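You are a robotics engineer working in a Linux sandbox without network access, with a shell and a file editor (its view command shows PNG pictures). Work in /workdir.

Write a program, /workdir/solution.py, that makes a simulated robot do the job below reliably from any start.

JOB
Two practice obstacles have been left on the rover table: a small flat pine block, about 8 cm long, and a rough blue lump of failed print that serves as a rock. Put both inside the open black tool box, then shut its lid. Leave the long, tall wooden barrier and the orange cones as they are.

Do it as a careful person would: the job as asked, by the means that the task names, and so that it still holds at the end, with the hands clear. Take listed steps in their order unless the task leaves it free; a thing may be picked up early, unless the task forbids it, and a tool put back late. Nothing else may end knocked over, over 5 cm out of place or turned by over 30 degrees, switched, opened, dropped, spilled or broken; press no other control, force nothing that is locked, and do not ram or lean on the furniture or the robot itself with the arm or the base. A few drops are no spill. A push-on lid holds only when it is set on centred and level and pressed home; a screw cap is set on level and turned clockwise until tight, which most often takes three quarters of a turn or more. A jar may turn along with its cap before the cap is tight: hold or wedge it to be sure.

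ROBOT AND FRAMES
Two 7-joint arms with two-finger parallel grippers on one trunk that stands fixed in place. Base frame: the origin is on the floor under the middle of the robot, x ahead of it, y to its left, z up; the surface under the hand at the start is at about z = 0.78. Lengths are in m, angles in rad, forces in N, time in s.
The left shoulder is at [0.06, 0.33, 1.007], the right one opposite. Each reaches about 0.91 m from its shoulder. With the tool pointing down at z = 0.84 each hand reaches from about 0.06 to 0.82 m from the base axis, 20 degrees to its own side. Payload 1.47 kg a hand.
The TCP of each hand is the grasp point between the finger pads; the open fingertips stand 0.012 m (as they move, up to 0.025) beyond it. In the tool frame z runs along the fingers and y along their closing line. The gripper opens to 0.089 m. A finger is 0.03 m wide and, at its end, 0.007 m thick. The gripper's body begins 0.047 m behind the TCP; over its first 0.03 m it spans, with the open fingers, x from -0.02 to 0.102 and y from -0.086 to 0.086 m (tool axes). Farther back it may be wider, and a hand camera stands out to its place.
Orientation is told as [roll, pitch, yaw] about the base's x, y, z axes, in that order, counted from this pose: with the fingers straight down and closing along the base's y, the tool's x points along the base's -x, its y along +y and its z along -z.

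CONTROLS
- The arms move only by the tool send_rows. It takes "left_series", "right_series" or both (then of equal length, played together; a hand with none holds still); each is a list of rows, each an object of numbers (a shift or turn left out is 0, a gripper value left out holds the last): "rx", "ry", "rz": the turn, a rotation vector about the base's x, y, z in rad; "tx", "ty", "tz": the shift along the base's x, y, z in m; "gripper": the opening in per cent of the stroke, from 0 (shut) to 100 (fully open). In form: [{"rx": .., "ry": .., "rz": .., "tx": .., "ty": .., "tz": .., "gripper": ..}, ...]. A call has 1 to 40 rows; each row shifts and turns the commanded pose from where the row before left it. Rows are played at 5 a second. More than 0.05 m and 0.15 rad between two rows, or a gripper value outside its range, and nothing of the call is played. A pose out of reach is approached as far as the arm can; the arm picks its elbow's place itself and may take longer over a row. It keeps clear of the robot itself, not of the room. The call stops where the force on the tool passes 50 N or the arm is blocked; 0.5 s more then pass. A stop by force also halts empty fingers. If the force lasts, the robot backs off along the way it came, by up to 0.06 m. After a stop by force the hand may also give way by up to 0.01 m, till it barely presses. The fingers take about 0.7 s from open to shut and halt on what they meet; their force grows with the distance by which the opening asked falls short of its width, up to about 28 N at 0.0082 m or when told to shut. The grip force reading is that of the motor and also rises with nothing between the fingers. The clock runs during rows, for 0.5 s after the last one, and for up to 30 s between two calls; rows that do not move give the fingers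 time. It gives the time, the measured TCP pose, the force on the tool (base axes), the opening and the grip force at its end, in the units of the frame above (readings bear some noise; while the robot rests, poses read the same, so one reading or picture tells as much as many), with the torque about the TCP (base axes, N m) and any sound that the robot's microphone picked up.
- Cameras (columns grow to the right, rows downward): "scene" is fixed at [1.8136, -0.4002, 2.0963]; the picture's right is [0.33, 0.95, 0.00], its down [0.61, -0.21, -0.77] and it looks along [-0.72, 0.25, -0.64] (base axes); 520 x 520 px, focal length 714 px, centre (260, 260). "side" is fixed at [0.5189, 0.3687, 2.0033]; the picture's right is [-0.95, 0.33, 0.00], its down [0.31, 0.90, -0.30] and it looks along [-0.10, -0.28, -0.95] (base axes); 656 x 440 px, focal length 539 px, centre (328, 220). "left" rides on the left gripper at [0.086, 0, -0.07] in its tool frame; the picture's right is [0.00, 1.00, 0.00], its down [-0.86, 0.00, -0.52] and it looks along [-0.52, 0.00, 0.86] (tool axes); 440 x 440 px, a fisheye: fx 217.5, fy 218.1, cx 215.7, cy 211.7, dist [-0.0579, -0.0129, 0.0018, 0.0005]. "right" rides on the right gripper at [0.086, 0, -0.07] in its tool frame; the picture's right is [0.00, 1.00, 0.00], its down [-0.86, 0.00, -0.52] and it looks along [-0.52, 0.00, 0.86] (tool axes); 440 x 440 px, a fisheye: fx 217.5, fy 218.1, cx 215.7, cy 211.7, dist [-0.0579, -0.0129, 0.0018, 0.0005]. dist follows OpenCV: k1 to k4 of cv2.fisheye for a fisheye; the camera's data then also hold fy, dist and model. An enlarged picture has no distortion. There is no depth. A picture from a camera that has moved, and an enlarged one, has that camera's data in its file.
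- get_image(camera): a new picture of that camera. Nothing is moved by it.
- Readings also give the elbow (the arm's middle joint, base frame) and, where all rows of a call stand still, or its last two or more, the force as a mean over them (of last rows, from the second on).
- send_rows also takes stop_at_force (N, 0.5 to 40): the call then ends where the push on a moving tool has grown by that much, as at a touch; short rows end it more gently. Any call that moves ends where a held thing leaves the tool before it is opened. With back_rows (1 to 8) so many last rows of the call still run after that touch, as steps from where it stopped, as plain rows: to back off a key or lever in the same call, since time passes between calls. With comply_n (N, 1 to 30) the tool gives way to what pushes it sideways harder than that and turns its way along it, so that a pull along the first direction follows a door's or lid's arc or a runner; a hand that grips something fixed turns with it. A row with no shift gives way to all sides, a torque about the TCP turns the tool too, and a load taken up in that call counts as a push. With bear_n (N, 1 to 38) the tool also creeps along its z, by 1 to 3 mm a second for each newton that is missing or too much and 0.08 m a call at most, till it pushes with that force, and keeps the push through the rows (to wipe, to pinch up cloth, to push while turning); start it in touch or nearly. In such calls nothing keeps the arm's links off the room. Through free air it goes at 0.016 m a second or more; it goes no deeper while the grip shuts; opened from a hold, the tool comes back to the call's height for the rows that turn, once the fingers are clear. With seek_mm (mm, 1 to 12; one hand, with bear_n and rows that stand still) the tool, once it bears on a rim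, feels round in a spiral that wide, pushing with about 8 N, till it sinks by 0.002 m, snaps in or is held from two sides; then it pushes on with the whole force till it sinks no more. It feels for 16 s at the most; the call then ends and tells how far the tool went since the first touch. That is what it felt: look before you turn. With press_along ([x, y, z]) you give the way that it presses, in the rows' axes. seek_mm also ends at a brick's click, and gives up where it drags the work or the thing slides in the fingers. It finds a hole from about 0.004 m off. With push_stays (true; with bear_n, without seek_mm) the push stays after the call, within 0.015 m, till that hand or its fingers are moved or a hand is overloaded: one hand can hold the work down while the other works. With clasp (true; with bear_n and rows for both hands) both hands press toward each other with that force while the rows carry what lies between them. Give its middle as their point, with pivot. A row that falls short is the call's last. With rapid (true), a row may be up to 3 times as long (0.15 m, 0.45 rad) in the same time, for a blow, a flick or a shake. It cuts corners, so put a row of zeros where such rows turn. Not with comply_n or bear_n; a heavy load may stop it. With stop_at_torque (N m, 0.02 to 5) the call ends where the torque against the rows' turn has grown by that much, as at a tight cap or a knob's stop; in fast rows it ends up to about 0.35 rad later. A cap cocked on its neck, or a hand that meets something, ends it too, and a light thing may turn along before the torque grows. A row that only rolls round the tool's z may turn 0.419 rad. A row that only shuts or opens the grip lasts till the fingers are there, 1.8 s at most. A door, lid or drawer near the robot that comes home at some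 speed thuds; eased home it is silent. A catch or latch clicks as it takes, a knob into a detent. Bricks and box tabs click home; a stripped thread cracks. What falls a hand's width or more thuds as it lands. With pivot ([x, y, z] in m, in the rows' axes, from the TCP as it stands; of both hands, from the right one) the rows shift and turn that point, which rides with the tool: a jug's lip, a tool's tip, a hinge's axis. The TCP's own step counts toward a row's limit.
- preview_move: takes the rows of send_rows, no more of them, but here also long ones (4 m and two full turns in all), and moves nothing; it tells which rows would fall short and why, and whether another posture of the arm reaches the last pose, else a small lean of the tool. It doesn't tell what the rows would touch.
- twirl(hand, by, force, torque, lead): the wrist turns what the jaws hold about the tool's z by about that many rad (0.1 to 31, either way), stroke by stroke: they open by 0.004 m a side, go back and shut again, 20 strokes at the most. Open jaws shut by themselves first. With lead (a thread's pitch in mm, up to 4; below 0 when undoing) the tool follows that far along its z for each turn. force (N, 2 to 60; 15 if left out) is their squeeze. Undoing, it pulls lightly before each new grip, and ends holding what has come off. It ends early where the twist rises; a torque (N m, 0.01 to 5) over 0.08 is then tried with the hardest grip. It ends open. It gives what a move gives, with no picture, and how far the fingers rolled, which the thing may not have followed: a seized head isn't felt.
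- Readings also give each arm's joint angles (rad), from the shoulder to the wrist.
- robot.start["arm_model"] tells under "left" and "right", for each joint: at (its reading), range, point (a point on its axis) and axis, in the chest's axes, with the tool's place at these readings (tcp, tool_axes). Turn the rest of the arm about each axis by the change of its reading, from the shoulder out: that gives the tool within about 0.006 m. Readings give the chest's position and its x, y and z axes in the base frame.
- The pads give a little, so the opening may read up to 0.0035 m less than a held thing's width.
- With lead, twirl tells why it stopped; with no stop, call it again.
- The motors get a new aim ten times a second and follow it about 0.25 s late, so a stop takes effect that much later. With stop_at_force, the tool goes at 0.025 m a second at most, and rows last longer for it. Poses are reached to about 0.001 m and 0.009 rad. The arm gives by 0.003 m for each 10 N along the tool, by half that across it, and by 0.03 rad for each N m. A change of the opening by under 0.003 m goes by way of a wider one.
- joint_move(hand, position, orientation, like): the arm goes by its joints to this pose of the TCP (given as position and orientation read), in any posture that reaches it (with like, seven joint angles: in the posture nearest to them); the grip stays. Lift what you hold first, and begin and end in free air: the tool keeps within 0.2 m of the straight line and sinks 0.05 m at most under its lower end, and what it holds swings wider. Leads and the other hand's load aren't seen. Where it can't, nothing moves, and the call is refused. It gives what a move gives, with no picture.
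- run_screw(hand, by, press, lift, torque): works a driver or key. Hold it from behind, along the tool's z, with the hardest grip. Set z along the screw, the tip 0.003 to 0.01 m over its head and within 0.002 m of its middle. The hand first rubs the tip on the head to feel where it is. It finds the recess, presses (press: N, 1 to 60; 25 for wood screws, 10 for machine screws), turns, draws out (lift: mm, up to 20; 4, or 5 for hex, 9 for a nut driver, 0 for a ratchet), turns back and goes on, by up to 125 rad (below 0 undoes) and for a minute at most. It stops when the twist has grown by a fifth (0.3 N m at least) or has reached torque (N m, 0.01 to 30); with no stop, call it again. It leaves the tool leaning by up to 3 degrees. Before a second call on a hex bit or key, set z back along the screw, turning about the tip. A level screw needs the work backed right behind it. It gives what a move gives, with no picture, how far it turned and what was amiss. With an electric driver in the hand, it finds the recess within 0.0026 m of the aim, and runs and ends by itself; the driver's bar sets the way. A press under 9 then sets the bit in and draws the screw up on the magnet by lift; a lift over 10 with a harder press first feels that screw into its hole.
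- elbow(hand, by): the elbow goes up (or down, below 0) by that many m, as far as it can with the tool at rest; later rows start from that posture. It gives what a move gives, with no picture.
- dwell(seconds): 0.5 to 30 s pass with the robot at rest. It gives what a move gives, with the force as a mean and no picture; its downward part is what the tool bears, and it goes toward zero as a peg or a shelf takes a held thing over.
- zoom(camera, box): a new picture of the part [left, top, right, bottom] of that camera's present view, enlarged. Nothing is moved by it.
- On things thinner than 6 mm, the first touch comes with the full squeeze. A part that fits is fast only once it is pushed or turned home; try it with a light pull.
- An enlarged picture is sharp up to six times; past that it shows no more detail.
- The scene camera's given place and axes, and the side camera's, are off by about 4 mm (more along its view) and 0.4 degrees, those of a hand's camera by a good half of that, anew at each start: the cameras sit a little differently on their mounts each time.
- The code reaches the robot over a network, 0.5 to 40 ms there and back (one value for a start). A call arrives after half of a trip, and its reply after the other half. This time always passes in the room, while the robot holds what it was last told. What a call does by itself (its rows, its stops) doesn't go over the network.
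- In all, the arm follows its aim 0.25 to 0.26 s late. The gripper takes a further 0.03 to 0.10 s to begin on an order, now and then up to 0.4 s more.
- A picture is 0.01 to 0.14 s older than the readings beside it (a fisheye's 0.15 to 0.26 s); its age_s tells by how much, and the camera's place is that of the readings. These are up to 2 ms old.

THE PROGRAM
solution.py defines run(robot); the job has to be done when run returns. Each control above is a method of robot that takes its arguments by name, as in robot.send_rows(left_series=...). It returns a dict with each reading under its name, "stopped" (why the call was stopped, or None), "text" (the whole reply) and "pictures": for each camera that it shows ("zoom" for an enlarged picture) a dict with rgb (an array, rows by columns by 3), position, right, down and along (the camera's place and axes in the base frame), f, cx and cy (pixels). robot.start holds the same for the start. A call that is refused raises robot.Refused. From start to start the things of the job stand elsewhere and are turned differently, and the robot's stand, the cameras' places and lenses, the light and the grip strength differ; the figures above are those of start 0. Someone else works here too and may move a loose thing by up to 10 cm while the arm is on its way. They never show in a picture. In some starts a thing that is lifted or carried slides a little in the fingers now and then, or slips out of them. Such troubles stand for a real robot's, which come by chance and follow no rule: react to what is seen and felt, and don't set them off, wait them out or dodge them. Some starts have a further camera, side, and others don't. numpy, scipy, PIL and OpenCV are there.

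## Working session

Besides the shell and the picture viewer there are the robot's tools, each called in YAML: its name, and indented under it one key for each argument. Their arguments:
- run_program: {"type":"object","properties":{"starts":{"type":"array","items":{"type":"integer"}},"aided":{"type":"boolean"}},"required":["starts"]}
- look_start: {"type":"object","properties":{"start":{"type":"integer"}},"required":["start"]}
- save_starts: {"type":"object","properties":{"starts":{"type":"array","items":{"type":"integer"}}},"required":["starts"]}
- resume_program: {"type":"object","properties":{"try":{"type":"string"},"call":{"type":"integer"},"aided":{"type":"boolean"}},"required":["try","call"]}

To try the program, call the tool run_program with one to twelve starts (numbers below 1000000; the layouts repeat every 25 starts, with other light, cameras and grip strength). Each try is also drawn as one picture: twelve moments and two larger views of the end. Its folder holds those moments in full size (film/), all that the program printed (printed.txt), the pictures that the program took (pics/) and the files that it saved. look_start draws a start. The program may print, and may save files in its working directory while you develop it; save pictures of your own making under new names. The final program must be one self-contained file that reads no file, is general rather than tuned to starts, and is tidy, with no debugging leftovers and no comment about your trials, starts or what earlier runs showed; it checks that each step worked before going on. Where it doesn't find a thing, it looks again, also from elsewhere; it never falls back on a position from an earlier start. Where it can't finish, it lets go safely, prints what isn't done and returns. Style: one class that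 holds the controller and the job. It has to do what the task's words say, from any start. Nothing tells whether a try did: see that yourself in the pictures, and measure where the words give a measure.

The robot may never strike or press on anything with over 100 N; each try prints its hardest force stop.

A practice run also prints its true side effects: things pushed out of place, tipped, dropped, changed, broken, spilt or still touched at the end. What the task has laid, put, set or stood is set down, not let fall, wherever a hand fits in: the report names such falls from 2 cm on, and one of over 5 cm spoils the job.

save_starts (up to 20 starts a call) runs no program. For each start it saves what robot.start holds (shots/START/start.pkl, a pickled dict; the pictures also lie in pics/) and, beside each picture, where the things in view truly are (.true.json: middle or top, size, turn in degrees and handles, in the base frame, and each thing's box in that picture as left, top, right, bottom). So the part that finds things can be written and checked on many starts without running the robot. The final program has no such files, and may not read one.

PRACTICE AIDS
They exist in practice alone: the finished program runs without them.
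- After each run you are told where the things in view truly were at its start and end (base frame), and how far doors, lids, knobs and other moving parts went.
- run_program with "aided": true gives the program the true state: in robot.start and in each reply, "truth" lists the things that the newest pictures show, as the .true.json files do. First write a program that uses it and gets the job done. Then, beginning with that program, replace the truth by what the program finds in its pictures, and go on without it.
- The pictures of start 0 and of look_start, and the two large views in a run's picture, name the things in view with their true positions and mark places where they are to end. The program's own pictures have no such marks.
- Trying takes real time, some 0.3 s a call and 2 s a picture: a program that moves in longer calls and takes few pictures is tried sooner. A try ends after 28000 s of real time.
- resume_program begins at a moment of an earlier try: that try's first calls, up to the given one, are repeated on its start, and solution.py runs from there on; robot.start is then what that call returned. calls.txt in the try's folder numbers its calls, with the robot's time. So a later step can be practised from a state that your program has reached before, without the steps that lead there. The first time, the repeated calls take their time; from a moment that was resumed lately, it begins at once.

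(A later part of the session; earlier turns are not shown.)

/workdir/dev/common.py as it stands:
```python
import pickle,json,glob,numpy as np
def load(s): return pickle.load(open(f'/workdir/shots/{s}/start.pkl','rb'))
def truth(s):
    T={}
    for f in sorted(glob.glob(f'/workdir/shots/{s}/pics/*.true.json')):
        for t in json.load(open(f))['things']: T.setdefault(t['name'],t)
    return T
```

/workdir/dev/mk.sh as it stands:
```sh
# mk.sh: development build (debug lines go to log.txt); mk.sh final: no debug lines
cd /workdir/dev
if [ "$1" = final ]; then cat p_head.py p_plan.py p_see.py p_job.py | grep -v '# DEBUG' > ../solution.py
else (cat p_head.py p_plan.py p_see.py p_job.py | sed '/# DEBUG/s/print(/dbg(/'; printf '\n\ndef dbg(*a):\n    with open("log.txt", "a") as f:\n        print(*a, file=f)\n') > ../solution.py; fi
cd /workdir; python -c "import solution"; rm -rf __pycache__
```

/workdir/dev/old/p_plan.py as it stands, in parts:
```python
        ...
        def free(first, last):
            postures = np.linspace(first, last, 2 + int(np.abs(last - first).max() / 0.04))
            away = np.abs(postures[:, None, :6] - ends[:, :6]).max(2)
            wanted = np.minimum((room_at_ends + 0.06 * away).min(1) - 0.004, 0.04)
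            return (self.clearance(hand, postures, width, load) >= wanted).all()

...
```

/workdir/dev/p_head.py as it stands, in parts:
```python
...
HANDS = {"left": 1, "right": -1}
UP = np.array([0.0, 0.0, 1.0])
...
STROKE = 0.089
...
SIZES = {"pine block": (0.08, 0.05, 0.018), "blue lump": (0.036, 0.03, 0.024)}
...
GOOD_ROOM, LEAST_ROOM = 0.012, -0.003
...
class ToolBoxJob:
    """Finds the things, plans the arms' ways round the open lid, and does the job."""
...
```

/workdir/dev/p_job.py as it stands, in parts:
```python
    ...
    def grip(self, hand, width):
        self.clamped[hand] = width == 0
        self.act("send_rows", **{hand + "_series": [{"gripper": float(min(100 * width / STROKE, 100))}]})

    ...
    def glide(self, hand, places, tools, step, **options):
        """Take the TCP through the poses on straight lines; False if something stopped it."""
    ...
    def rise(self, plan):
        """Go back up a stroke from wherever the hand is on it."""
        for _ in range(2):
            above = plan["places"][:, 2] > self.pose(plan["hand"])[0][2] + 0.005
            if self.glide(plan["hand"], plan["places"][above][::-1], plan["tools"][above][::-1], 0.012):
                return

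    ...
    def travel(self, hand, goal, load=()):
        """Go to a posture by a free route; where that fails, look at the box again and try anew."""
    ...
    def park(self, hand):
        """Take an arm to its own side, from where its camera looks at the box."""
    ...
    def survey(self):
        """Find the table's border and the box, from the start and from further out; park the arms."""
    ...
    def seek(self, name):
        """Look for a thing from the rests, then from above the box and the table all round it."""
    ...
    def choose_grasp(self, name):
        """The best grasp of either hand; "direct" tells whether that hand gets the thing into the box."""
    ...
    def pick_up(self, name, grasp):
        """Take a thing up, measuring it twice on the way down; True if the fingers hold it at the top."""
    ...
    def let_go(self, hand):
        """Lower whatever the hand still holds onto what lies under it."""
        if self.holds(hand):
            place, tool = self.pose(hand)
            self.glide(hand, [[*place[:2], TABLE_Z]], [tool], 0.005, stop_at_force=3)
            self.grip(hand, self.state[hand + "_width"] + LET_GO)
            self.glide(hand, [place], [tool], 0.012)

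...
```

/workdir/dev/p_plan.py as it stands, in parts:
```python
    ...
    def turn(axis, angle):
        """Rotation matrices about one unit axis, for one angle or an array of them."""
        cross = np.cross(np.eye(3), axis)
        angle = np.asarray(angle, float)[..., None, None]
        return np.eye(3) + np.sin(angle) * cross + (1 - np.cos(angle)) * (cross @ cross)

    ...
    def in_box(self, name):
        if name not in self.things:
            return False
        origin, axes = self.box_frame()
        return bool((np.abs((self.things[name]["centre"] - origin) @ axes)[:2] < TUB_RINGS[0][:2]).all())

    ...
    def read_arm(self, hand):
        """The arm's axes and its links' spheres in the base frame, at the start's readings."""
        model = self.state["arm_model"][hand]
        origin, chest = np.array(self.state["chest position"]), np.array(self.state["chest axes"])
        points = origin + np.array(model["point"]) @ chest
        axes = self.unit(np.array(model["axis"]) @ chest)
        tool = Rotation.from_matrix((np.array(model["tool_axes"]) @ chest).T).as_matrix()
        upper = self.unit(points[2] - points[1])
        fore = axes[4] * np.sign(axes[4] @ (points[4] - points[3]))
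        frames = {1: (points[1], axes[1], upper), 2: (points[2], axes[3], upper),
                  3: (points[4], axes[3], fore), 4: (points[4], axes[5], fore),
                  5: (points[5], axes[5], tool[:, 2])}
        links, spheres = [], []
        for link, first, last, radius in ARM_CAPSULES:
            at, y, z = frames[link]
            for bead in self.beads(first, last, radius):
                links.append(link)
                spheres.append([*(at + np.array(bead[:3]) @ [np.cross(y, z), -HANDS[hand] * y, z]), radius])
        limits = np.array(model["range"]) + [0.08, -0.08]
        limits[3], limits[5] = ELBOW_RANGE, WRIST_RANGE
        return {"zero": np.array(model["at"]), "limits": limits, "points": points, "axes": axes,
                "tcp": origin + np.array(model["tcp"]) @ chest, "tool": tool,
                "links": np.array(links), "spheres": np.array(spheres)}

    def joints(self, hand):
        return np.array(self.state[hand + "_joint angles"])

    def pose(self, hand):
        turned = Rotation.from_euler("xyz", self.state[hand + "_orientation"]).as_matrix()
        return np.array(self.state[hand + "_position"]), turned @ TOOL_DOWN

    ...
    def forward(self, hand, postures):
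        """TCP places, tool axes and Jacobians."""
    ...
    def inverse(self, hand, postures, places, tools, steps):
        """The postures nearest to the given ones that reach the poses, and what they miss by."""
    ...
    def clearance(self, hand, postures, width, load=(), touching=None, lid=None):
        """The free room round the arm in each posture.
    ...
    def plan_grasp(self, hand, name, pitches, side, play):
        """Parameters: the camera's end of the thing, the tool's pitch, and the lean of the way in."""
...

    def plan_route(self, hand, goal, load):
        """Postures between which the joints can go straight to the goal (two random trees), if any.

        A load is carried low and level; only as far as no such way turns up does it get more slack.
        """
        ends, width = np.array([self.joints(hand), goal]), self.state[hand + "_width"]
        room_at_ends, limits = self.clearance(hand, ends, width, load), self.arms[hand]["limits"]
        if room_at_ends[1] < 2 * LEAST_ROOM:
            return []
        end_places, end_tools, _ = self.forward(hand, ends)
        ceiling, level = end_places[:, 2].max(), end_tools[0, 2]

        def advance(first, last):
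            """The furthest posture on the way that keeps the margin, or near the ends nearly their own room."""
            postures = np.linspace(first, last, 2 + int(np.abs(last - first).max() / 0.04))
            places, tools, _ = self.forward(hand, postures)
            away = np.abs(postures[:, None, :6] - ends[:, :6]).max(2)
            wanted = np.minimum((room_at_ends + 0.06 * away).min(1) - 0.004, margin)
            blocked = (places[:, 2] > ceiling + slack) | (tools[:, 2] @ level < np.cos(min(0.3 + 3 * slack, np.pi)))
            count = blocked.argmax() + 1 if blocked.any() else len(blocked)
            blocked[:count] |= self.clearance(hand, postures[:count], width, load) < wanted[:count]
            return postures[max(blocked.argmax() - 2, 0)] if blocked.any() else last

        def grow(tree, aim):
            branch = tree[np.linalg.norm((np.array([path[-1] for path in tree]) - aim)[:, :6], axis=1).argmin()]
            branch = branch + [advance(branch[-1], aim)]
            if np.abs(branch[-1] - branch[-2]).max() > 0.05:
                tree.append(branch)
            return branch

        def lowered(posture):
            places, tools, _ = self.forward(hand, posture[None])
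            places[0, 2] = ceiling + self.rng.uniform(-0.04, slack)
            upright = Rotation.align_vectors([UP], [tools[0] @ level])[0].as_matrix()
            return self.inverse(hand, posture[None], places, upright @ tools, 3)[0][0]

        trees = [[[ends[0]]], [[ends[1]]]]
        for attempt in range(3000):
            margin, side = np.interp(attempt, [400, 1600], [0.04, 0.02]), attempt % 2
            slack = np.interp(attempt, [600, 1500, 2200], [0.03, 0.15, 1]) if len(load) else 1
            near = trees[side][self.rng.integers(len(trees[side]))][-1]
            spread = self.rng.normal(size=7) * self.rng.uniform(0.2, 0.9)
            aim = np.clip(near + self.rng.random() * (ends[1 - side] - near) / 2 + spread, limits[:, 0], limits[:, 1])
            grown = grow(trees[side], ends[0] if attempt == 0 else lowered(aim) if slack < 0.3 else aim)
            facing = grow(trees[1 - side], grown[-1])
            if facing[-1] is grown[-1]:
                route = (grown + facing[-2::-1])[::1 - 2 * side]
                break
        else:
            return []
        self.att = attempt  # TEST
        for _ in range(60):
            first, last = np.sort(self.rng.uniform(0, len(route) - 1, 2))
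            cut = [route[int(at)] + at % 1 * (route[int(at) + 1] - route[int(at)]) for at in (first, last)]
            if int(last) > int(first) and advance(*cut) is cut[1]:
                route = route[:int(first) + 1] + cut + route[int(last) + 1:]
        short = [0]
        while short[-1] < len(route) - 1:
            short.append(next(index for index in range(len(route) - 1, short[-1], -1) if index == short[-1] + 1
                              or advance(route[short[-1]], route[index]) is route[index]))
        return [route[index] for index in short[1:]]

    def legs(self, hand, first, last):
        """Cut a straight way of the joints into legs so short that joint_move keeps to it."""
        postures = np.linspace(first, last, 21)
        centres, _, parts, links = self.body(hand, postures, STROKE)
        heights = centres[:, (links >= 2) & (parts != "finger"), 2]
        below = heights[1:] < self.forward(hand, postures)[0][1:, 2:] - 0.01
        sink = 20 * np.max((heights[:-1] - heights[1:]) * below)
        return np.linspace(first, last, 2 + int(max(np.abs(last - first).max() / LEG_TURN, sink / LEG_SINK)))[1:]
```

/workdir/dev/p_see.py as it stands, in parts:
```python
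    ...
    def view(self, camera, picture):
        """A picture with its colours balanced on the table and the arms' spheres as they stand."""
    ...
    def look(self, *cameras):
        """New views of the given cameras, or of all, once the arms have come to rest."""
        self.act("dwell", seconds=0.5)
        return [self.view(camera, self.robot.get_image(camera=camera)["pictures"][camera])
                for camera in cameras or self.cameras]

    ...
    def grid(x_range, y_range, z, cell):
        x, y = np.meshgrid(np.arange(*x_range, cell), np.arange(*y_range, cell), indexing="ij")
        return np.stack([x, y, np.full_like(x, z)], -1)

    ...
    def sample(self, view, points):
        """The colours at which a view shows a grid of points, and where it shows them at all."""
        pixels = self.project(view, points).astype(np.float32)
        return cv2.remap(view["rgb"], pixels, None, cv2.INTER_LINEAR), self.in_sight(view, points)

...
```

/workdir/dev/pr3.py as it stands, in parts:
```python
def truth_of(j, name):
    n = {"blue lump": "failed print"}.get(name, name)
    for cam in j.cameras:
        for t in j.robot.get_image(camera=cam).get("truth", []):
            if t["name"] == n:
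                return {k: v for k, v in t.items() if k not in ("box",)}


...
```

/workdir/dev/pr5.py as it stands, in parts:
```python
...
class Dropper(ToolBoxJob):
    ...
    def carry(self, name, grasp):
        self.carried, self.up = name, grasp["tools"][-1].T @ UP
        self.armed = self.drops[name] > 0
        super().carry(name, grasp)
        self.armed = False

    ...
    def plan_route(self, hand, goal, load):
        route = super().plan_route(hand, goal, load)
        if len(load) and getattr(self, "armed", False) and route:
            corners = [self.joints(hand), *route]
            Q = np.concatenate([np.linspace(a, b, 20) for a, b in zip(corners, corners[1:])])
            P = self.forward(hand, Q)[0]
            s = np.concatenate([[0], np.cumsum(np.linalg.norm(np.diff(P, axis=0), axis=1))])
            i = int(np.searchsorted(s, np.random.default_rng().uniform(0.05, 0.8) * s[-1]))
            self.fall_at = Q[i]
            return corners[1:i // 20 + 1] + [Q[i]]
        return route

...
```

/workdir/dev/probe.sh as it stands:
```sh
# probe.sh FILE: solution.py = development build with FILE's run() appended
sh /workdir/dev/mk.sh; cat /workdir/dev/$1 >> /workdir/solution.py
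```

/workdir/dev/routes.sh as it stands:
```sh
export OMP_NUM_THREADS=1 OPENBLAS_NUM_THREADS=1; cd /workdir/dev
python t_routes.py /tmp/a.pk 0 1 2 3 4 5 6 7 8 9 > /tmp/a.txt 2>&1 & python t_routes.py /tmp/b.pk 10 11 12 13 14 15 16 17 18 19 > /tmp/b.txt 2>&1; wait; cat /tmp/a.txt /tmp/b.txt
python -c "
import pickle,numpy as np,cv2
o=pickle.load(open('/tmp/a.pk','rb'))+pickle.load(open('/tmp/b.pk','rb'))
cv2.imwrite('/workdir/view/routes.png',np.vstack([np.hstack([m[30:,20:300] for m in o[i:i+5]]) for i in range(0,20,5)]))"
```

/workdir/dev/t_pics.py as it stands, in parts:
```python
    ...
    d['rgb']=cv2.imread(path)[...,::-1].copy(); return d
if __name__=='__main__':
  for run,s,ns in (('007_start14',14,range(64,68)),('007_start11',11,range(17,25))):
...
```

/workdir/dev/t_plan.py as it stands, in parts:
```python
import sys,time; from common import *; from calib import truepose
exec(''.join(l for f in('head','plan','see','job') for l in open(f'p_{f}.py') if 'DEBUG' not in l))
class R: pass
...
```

View /workdir/view/routes.png

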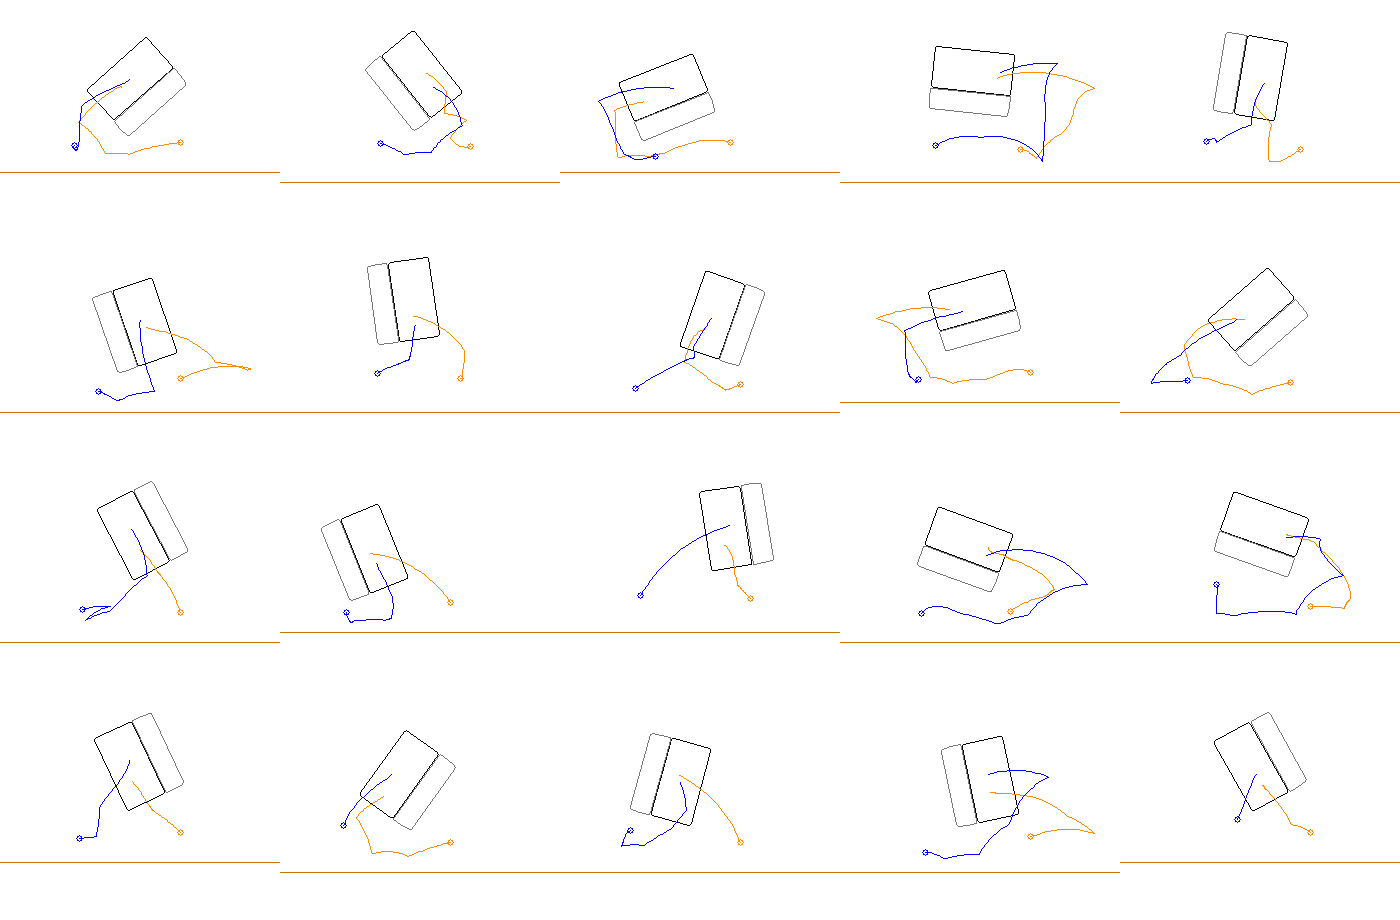

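```bash
cd /workdir/dev; python - <<'E'
s=open('p_plan.py').read()
a=s.index("    def plan_route(self"); b=s.index("    def legs(self")
new='''    def plan_route(self, hand, goal, load):
        """Postures between which the joints can go straight to the goal (two random trees), if any.

        A load is carried low and level; it gets more slack only as long as no such way turns up.
        """
        ends, width = np.array([self.joints(hand), goal]), self.state[hand + "_width"]
        room_at_ends, limits = self.clearance(hand, ends, width, load), self.arms[hand]["limits"]
        if room_at_ends[1] < 2 * LEAST_ROOM:
            return []
        end_places, end_tools, _ = self.forward(hand, ends)
        height, level = end_places[:, 2].max(), end_tools[0, 2]

        def advance(first, last):
            """The furthest posture on the way that keeps the margin, or near the ends nearly their own room."""
            postures = np.linspace(first, last, 2 + int(np.abs(last - first).max() / 0.04))
            places, tools, _ = self.forward(hand, postures)
            away = np.abs(postures[:, None, :6] - ends[:, :6]).max(2)
            wanted = np.minimum((room_at_ends + 0.06 * away).min(1) - 0.004, margin)
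            blocked = (places[:, 2] > height + slack) | (tools[:, 2] @ level < np.cos(min(0.3 + 3 * slack, np.pi)))
            count = blocked.argmax() + 1 if blocked.any() else len(blocked)
            blocked[:count] |= self.clearance(hand, postures[:count], width, load) < wanted[:count]
            return postures[max(blocked.argmax() - 2, 0)] if blocked.any() else last

        def middle(postures):
            """The mean of some postures, moved so that a load hangs level at the carrying height."""
            mean = np.mean(postures, 0, keepdims=True)
            if slack > 0.3:
                return mean[0]
            places, tools, _ = self.forward(hand, np.concatenate([mean, postures]))
            place = [*places[1:, :2].mean(0), height + self.rng.uniform(-0.04, slack)]
            upright = Rotation.align_vectors([UP], [tools[0] @ level])[0].as_matrix()
            return self.inverse(hand, mean, np.array([place]), upright @ tools[:1], 3)[0][0]

        def grow(tree, aim):
            branch = tree[np.linalg.norm((np.array([path[-1] for path in tree]) - aim)[:, :6], axis=1).argmin()]
            branch = branch + [advance(branch[-1], aim)]
            if np.abs(branch[-1] - branch[-2]).max() > 0.05:
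                tree.append(branch)
            return branch

        trees = [[[ends[0]]], [[ends[1]]]]
        for attempt in range(3000):
            margin, side = np.interp(attempt, [400, 1600], [0.04, 0.02]), attempt % 2
            slack = np.interp(attempt, [600, 1500, 2200], [0.03, 0.15, 1]) if len(load) else 1
            near = trees[side][self.rng.integers(len(trees[side]))][-1]
            spread = self.rng.normal(size=7) * self.rng.uniform(0.2, 0.9)
            aim = np.clip(near + self.rng.random() * (ends[1 - side] - near) / 2 + spread, limits[:, 0], limits[:, 1])
            grown = grow(trees[side], middle([aim]) if attempt else ends[0])
            facing = grow(trees[1 - side], grown[-1])
            if facing[-1] is grown[-1]:
                self.att = attempt  # TEST
                return self.shorten((grown + facing[-2::-1])[::1 - 2 * side], middle,
                                    lambda first, last: advance(first, last) is last)[1:]
        return []

    def shorten(self, route, middle, free):
        """Cut a route's detours short, then leave out the corners that it can do without."""
        for _ in range(100):
            first, last = np.sort(self.rng.uniform(0, len(route) - 1, 2))
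            cut = [route[int(at)] + at % 1 * (route[int(at) + 1] - route[int(at)]) for at in (first, last)]
            between = middle(cut)
            if int(last) > int(first) and free(cut[0], between) and free(between, cut[1]):
                route = route[:int(first) + 1] + [cut[0], between, cut[1]] + route[int(last) + 1:]
        kept = [0]
        while kept[-1] < len(route) - 1:
            kept.append(next(index for index in range(len(route) - 1, kept[-1], -1)
                             if index == kept[-1] + 1 or free(route[kept[-1]], route[index])))
        return [route[index] for index in kept]

'''
open('p_plan.py','w').write(s[:a]+new+s[b:])
E
sh routes.sh
```

```text
 0 | pine l c  5 legs 10 tilt  20 z 0.96-1.00 len 0.84 t  5.3 att  566 | blue l c  3 legs  8 tilt   9 z 0.97-1.01 len 0.53 t  0.7 att   17
 1 | pine r c  3 legs  8 tilt   7 z 0.96-1.01 len 0.51 t  0.7 att   26 | blue r c  6 legs  9 tilt   4 z 0.95-1.00 len 0.82 t  1.9 att  143
 2 | pine l c  5 legs  9 tilt  16 z 0.97-1.19 len 1.01 t 13.9 att 1559 | blue l c  6 legs 12 tilt   9 z 0.96-1.00 len 1.08 t  5.2 att  561
 3 | pine r c  5 legs 12 tilt   9 z 0.95-1.01 len 0.84 t  1.1 att   65 | blue r c  8 legs 10 tilt  10 z 0.96-1.01 len 0.96 t  1.5 att   92
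 4 | pine r c  3 legs  6 tilt   7 z 0.97-1.00 len 0.39 t  0.6 att   21 | blue r c  5 legs  7 tilt   8 z 0.97-1.00 len 0.52 t  1.0 att   69
 5 | pine r c  3 legs  6 tilt  15 z 0.97-1.01 len 0.43 t  0.7 att   27 | blue r c  7 legs  9 tilt   7 z 0.98-1.02 len 0.70 t  5.2 att  692
 6 | pine r c  4 legs  8 tilt   8 z 0.96-1.01 len 0.47 t  0.7 att   14 | blue r c  5 legs  5 tilt  13 z 0.98-1.00 len 0.41 t  0.5 att    2
 7 | pine l c  4 legs  7 tilt   7 z 0.97-1.01 len 0.50 t  1.2 att   61 | blue l c  4 legs  8 tilt   3 z 0.98-1.01 len 0.59 t  0.7 att   26
 8 | pine l c 10 legs 14 tilt  10 z 0.95-0.99 len 0.97 t  1.6 att  119 | blue l c  5 legs 10 tilt  19 z 0.98-1.01 len 0.54 t  0.8 att   51
 9 | pine l c  6 legs 10 tilt   4 z 0.94-1.00 len 0.83 t  0.8 att   41 | blue l c  2 legs  5 tilt  10 z 0.96-1.01 len 0.40 t  0.5 att   10
10 | pine l c  2 legs  2 tilt   3 z 0.97-1.00 len 0.37 t  0.6 att    9 | blue l c  4 legs  9 tilt   6 z 0.98-1.01 len 0.52 t  0.6 att    8
11 | pine l c  2 legs  2 tilt   8 z 0.97-1.00 len 0.48 t  0.5 att    1 | blue r c  3 legs  7 tilt   9 z 0.98-1.01 len 0.31 t  0.6 att    9
12 | pine r c  3 legs  4 tilt   5 z 0.98-1.01 len 0.31 t  0.7 att   10 | blue r c  1 legs  2 tilt   5 z 0.98-0.98 len 0.55 t  0.6 att    0
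13 | pine r c  6 legs 12 tilt   4 z 0.97-1.01 len 0.47 t  0.9 att   32 | blue r c  6 legs 13 tilt   9 z 0.95-1.00 len 0.88 t  1.9 att  137
14 | pine r c  5 legs  9 tilt   8 z 0.94-1.01 len 0.54 t  0.9 att   32 | blue r c  6 legs 11 tilt   8 z 0.96-1.00 len 1.15 t  1.9 att  136
15 | pine l c  3 legs  3 tilt   1 z 0.97-1.01 len 0.36 t  0.6 att    7 | blue l c  5 legs  9 tilt   7 z 0.97-1.01 len 0.54 t  0.7 att   10
16 | pine l c  5 legs  9 tilt   7 z 0.95-0.99 len 0.77 t  3.8 att  425 | blue l c  2 legs  4 tilt   5 z 0.96-0.98 len 0.39 t  0.5 att    3
17 | pine l c  1 legs  3 tilt   4 z 0.97-0.98 len 0.46 t  0.5 att    0 | blue l c  5 legs  7 tilt   3 z 0.95-1.00 len 0.40 t  0.5 att    4
18 | pine r c  4 legs  8 tilt   5 z 0.96-1.00 len 0.57 t  0.6 att   16 | blue r c  9 legs 11 tilt   8 z 0.95-1.01 len 0.73 t  1.5 att  123
19 | pine l c  2 legs  2 tilt   3 z 0.97-0.98 len 0.34 t  0.5 att   14 | blue l c  1 legs  7 tilt   3 z 0.98-1.01 len 0.26 t  0.5 att    0
```

View /workdir/view/routes.png

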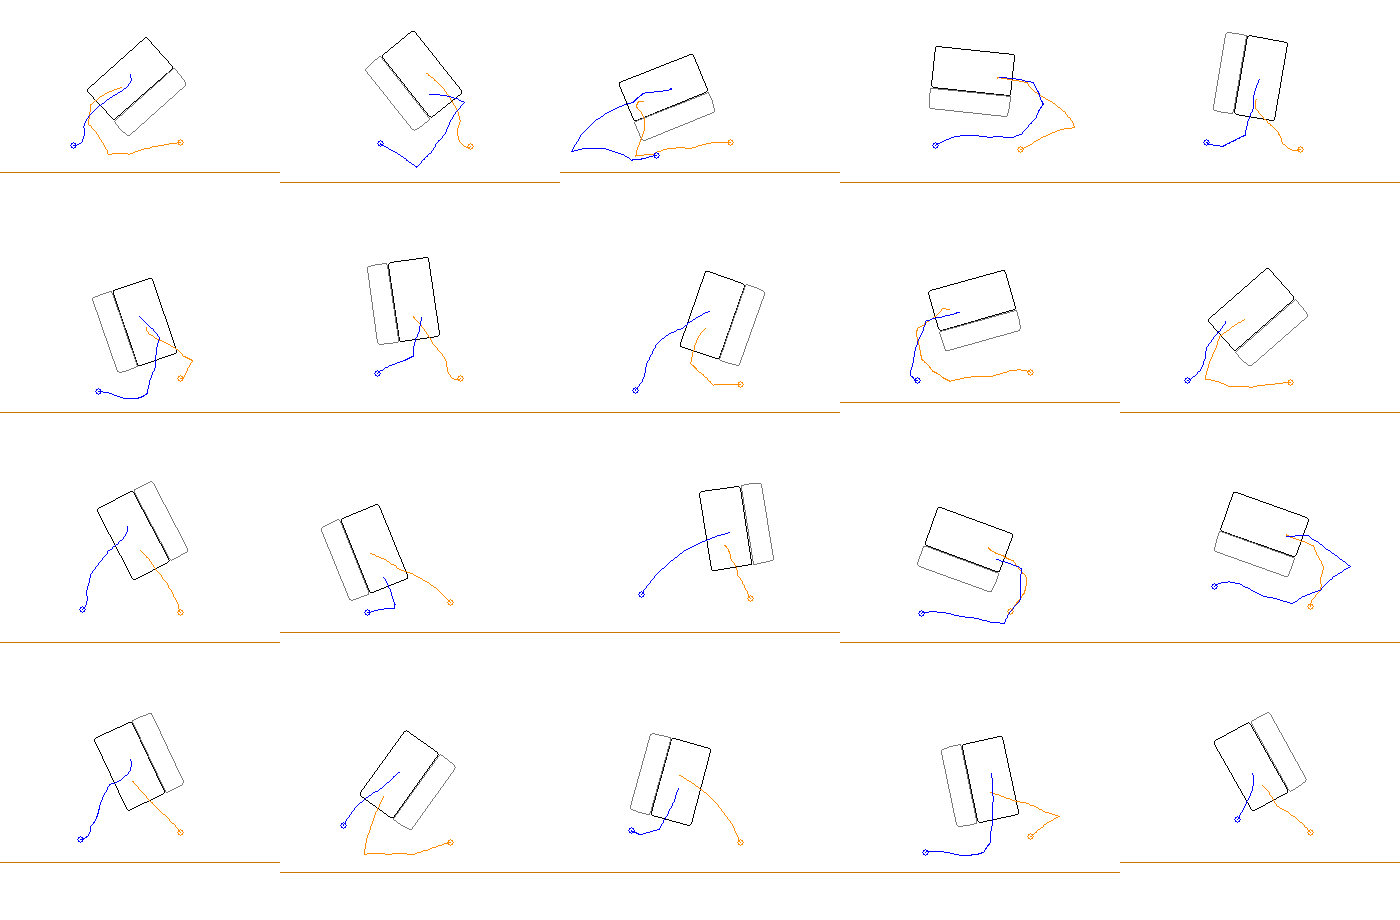

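```bash
cd /workdir/dev; sed -e '/^def tip_over/,$d' pr3.py > pr6.py; cat >> pr6.py <<'E'
import pickle


def run(robot):
    j = ToolBoxJob(robot)
    j.survey()
    rng = np.random.default_rng()
    data = []
    for name, hand, spot, rounds in (("blue lump", "left", (0.4, 0.42), 6), ("pine block", "right", (0.4, -0.35), 2)):
        for k in range(rounds):
            t = truth_of(j, name)
            if not t or not (j.border + 0.05 < t["centre"][0] < 0.8): break
            j.things[name] = dict(centre=np.array([*t["centre"][:2], 0.783]), yaw=np.radians(t["yaw"]), size=np.array(SIZES[name]))
            if k:
                for i in range(3):
                    j.things[name]["yaw"] = rng.uniform(-3, 3)
                    p = rng.uniform(-0.7, 0.7) * (i > 0)
                    g = j.plan_grasp(hand, name, (p - 0.1, p + 0.1), 1, 0.04)
                    if g and j.travel(hand, g["entry"]):
                        j.grip(hand, g["opening"])
                        for near in (0, 1):
                            if near: j.glide(hand, g["places"][:4], g["tools"][:4], 0.015, stop_at_force=6)
                            v = j.look(hand)[0]; v["rgb"] = v["rgb"].clip(0, 255).astype(np.uint8)
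                            data.append(dict(name=name, truth=t, view=v, near=near, border=j.border, box=j.box))
                        j.rise(g)
                pickle.dump(data, open("data.pk", "wb"))
            if k == rounds - 1: break
            j.things[name]["yaw"] = np.radians(t["yaw"])
            g = j.plan_grasp(hand, name, (-0.3, 0.3), int(rng.integers(2)) if t["tilt"] in range(0, 30) or t["tilt"] > 150 else 0, 0.04) if name == "blue lump" else j.plan_grasp(hand, name, (-0.5, 0.5), 0, 0.04)
            if not g: g = j.plan_grasp(hand, name, (-0.6, 0.6), 1, 0.04)
            if not (g and j.travel(hand, g["entry"])): continue
            j.grip(hand, STROKE); j.glide(hand, g["places"], g["tools"], 0.008, stop_at_force=5); j.grip(hand, 0); j.rise(g)
            place, tool = j.pose(hand)
            j.glide(hand, [np.array([*spot, 0.9])], [tool @ j.turn([0, 1, 0], rng.choice([-1, 1]) * rng.uniform(1.0, 1.25))], 0.02)
            if name == "pine block": j.let_go(hand)
            j.grip(hand, STROKE)
            j.glide(hand, [place], [tool], 0.02)
            j.park(hand)
        j.park(hand)
    print(sorted({(d["name"], d["truth"]["tilt"]) for d in data}), len(data))
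E
sh probe.sh pr6.py
```

```text
(no output)
```

run_program:
  starts: [6,12,1019]
  aided: true

```text
start 6: the program ran to its end; ended at 519 s after 307 calls; force stops 0; side effects: scrap was dropped, not set down; picture: runs/021_start6/film.png
truly, at the start (base frame, m): pine block middle [0.34, -0.2, 0.789], turned -180.0 degrees; tool box top [0.755, 0.032, 0.784], turned 8.0 degrees; failed print middle [0.386, 0.217, 0.792], turned -50.0 degrees; tool box lid middle [0.729, 0.205, 0.997], turned to 105.0 degrees (shut 0.0, open 105.0)
truly, at the end (base frame, m): pine block middle [0.398, -0.406, 0.789], turned -179.0 degrees; tool box top [0.755, 0.032, 0.784], turned 8.0 degrees; failed print middle [0.491, 0.519, 0.792], turned 63.0 degrees; tool box lid middle [0.729, 0.205, 0.997], turned to 105.0 degrees (shut 0.0, open 105.0); rover power switch middle [0.342, 0.754, 0.836], turned to -12.0 degrees (shut -12.0, open 12.0); rover go button middle [0.4, 0.745, 0.838], slid to -0.0 (shut 0.0, open 0.003); marker cone middle [0.37, -0.7, 0.824], turned -95.0 degrees; rover right wheel middle [0.307, 0.76, 0.812], turned to 0.0 degrees (shut 0.0, open 360.0); rover mode dial middle [0.375, 0.835, 0.844], turned to 0.0 degrees (shut 0.0, open 60.0); rover middle [0.375, 0.789, 0.807], turned 0.0 degrees; rover left wheel middle [0.443, 0.76, 0.812], turned to 0.0 degrees (shut 0.0, open 360.0)
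truly, parts that move: tool box lid turns from 0 (shut) to 105 (open) degrees: 105 at the start, 105 to 105 on the way, 105 at the end; rover go button slides from 0 (shut) to 3 (open) mm: -0 at the start, -0 to -0 on the way, -0 at the end; rover power switch turns from -12 (shut) to 12 (open) degrees: -12 at the start, -12 to -12 on the way, -12 at the end; rover right wheel turns from 0 (shut) to 360 (open) degrees: 0 at the start, 0 to 0 on the way, 0 at the end; rover mode dial turns from 0 (shut) to 60 (open) degrees: 0 at the start, 0 to 0 on the way, 0 at the end; rover left wheel turns from 0 (shut) to 360 (open) degrees: 0 at the start, 0 to 0 on the way, 0 at the end
[('blue lump', 0), ('pine block', 0)] 30

start 12: the program ran to its end; ended at 621 s after 376 calls; force stops 0; side effects: scrap tipped; scrap was dropped, not set down; picture: runs/021_start12/film.png
truly, at the start (base frame, m): pine block middle [0.39, -0.25, 0.789], turned 180.0 degrees; tool box top [0.761, -0.127, 0.784], turned -171.0 degrees; failed print middle [0.473, 0.311, 0.792], turned -168.0 degrees; tool box lid middle [0.788, -0.3, 0.997], turned to 105.0 degrees (shut 0.0, open 105.0)
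truly, at the end (base frame, m): pine block middle [0.408, -0.321, 0.789], turned -175.0 degrees; tool box top [0.761, -0.127, 0.784], turned -171.0 degrees; failed print middle [0.426, 0.38, 0.791], turned -75.0 degrees; tool box lid middle [0.788, -0.3, 0.997], turned to 105.0 degrees (shut 0.0, open 105.0); rover power switch middle [0.392, 0.704, 0.836], turned to -12.0 degrees (shut -12.0, open 12.0); rover go button middle [0.45, 0.695, 0.838], slid to -0.0 (shut 0.0, open 0.003); rover right wheel middle [0.357, 0.71, 0.812], turned to 0.0 degrees (shut 0.0, open 360.0); rover mode dial middle [0.425, 0.785, 0.844], turned to 0.0 degrees (shut 0.0, open 60.0); rover middle [0.425, 0.739, 0.807], turned 0.0 degrees; marker cone middle [0.42, -0.75, 0.824], turned -95.0 degrees; rover left wheel middle [0.493, 0.71, 0.812], turned to 0.0 degrees (shut 0.0, open 360.0)
truly, parts that move: tool box lid turns from 0 (shut) to 105 (open) degrees: 105 at the start, 105 to 105 on the way, 105 at the end; rover power switch turns from -12 (shut) to 12 (open) degrees: -12 at the start, -12 to -12 on the way, -12 at the end; rover go button slides from 0 (shut) to 3 (open) mm: -0 at the start, -0 to -0 on the way, -0 at the end; rover right wheel turns from 0 (shut) to 360 (open) degrees: 0 at the start, 0 to 0 on the way, 0 at the end; rover mode dial turns from 0 (shut) to 60 (open) degrees: 0 at the start, 0 to 0 on the way, 0 at the end; rover left wheel turns from 0 (shut) to 360 (open) degrees: 0 at the start, 0 to 0 on the way, 0 at the end
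[('blue lump', 0), ('blue lump', 114), ('blue lump', 132), ('pine block', 0)] 36

start 1019: the program ran to its end; ended at 607 s after 365 calls; force stops 0; side effects: scrap tipped; scrap was dropped, not set down; picture: runs/021_start1019/film.png
truly, at the start (base frame, m): pine block middle [0.39, -0.25, 0.789], turned 180.0 degrees; tool box top [0.718, 0.047, 0.784], turned -151.0 degrees; failed print middle [0.453, 0.115, 0.792], turned 3.0 degrees; tool box lid middle [0.803, -0.106, 0.997], turned to 105.0 degrees (shut 0.0, open 105.0)
truly, at the end (base frame, m): pine block middle [0.399, -0.382, 0.789], turned -180.0 degrees; tool box top [0.718, 0.047, 0.784], turned -151.0 degrees; failed print middle [0.488, 0.394, 0.795], turned -51.0 degrees; tool box lid middle [0.803, -0.106, 0.997], turned to 105.0 degrees (shut 0.0, open 105.0); rover power switch middle [0.392, 0.704, 0.836], turned to -12.0 degrees (shut -12.0, open 12.0); rover go button middle [0.45, 0.695, 0.838], slid to -0.0 (shut 0.0, open 0.003); rover right wheel middle [0.357, 0.71, 0.812], turned to 0.0 degrees (shut 0.0, open 360.0); rover middle [0.425, 0.739, 0.807], turned 0.0 degrees; marker cone middle [0.42, -0.75, 0.824], turned -95.0 degrees; rover left wheel middle [0.493, 0.71, 0.812], turned to 0.0 degrees (shut 0.0, open 360.0)
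truly, parts that move: tool box lid turns from 0 (shut) to 105 (open) degrees: 105 at the start, 105 to 105 on the way, 105 at the end; rover power switch turns from -12 (shut) to 12 (open) degrees: -12 at the start, -12 to -12 on the way, -12 at the end; rover go button slides from 0 (shut) to 3 (open) mm: -0 at the start, -0 to -0 on the way, -0 at the end; rover right wheel turns from 0 (shut) to 360 (open) degrees: 0 at the start, 0 to 0 on the way, 0 at the end; rover mode dial turns from 0 (shut) to 60 (open) degrees: 0 at the start, 0 to 0 on the way, 0 at the end; rover left wheel turns from 0 (shut) to 360 (open) degrees: 0 at the start, 0 to 0 on the way, 0 at the end
[('blue lump', 0), ('blue lump', 92), ('blue lump', 132), ('pine block', 0)] 36
```

```bash
cd /workdir/dev; cat > t_fit.py <<'E'
import sys,time,pickle,glob,json; import numpy as np, cv2
exec(''.join(l for f in('head','plan','see','job') for l in open(f'p_{f}.py') if 'DEBUG' not in l))
from common import load
class R: pass
r=R(); r.start=load(0); j=ToolBoxJob(r)
def dataset():
    D=[d for f in sorted(glob.glob('/workdir/runs/021*/data.pk')) for d in pickle.load(open(f,'rb'))]
    for d in D: d['view']['rgb']=d['view']['rgb'].astype(np.float32)
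    ex=[('018_start42',[36,40],[.406,.337],-81,0,.19),('018_start42',[69,73],[.388,.441],106,175,.19),('018_start42',[101,105],[.336,.597],78,114,.19),('018_start42',[130,134],[.47,.572],94,0,.19),
        ('018_start25',[39,43],[.342,.334],178,0,.24),('018_start25',[71,75,97,107,111,127,133,141,144],[.461,.331],6,163,.24),('018_start25',[169],[.658,.093],-79,163,.24)]
    for run,ids,c,yaw,tilt,b in ex:
        for i in ids:
            p=f'/workdir/runs/{run}/pics/{i:03}_left'; m={k:(np.array(v) if isinstance(v,list) else v) for k,v in json.load(open(p+'.json')).items()}
            m['rgb']=cv2.imread(p+'.png')[...,::-1]; v=j.view('left',m); v['spheres']=np.zeros((0,4))
            D.append(dict(name='blue lump',truth=dict(centre=c,yaw=yaw,tilt=tilt),view=v,near=int(m['position'][2]<.96),border=b))
    return D
if __name__=='__main__':
    D=[d for d in dataset() if d['name']=='blue lump' and d['truth']['tilt']>0 and d['near']]; ims=[]
    for d in D:
        x,y=d['truth']['centre'][:2]; c,s=j.sample(d['view'],j.grid((x-.05,x+.05),(y-.05,y+.05),.79,.0005)); im=np.where(s[...,None],c,c*.5).clip(0,255).astype(np.uint8)[...,::-1].copy()
        a=np.radians(d['truth']['yaw']); cv2.line(im,(100,100),(int(100+36*np.sin(a)),int(100+36*np.cos(a))),(0,255,255)); cv2.putText(im,str(d['truth']['tilt']),(3,14),0,.5,(0,0,255))
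        o=(d['view']['position']-[x,y,.79]); o=o/o[2]*40; cv2.line(im,(100,100),(int(100+o[1]),int(100+o[0])),(0,255,0)); ims.append(im)
    while len(ims)%7: ims.append(ims[0]*0)
    cv2.imwrite('/workdir/view/tipped.png',np.vstack([np.hstack(ims[i:i+7]) for i in range(0,len(ims),7)]))
E
python t_fit.py
```

```text
Traceback (most recent call last):
  File "/workdir/dev/t_fit.py", line 24, in <module>
    cv2.imwrite('/workdir/view/tipped.png',np.vstack([np.hstack(ims[i:i+7]) for i in range(0,len(ims),7)]))
                                                      ~~~~~~~~~^^^^^^^^^^^^
ValueError: all the input array dimensions except for the concatenation axis must match exactly, but along dimension 0, the array at index 0 has size 200 and the array at index 3 has size 201
```

View /workdir/view/tipped.png

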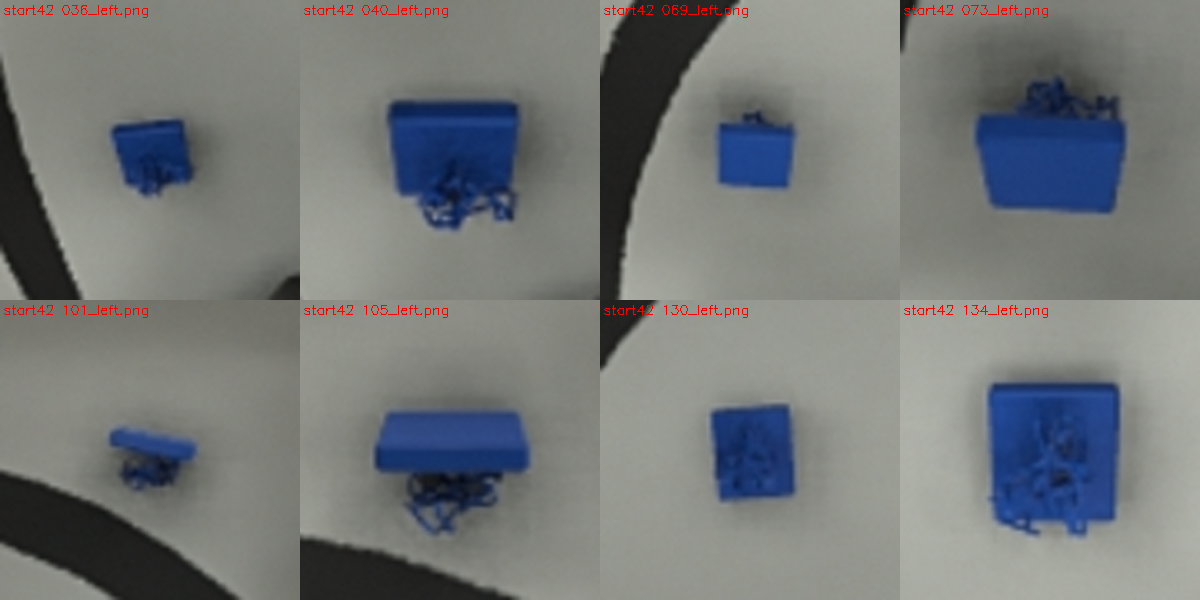

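```bash
cd /workdir/dev; sed -i 's/\[\.\.\.,::-1\]\.copy()/[:200,:200,::-1].copy()/' t_fit.py; python t_fit.py
```

```text
(no output)
```

View /workdir/view/tipped.png

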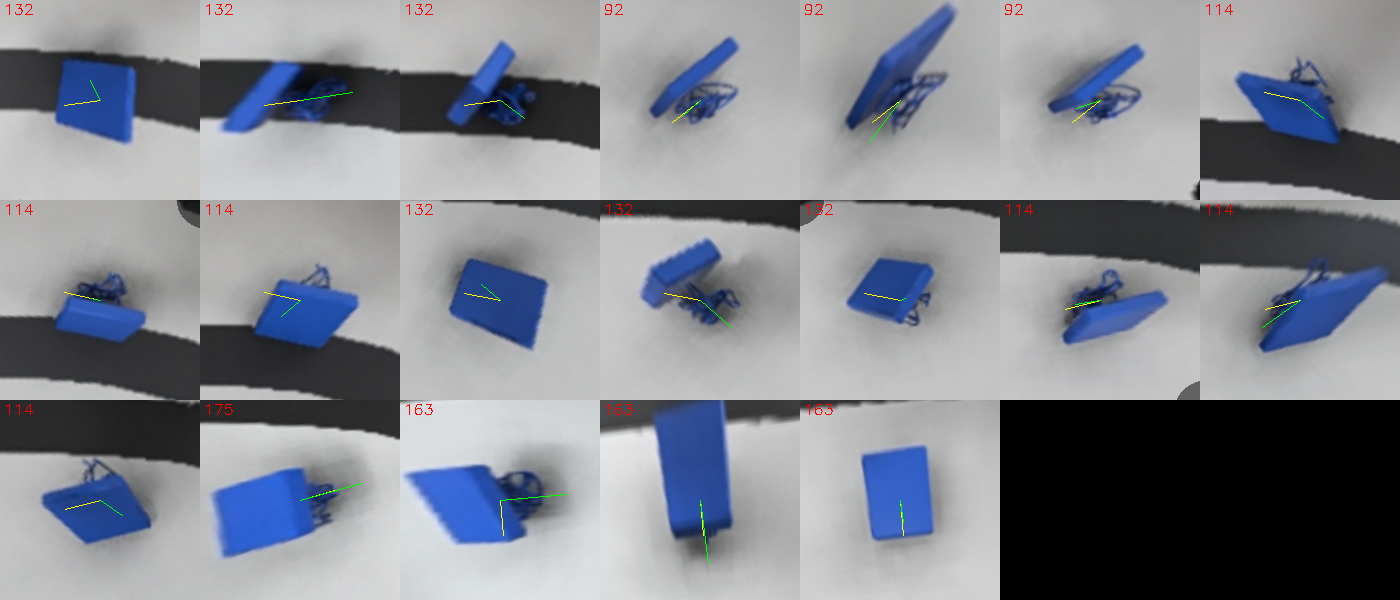

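```bash
cd /workdir/dev; sed -e '/^def run/,$d' pr5.py | sed 's/drops = {.*/drops = {"pine block": 0, "blue lump": 6}/; s/uniform(0.05, 0.8)/uniform(0.0, 0.7)/' > pr7.py; cat >> pr7.py <<'E'
def run(robot):
    j = Dropper(robot)
    j.survey()
    for _ in range(10):
        name = "blue lump"
        if name not in j.things and not j.seek(name): print("LOST"); break
        t = truth_of(j, name)
        if j.in_box(name) or (t and t["tilt"] > 30) or not j.drops[name]: break
        grasp = j.choose_grasp(name)
        if not grasp: print("NO GRASP"); break
        if all(j.park(hand) for hand in HANDS if hand != grasp["hand"]) and j.pick_up(name, grasp):
            j.carry(name, grasp)
            j.park(grasp["hand"])
E
sh probe.sh pr7.py
```

```text
(no output)
```

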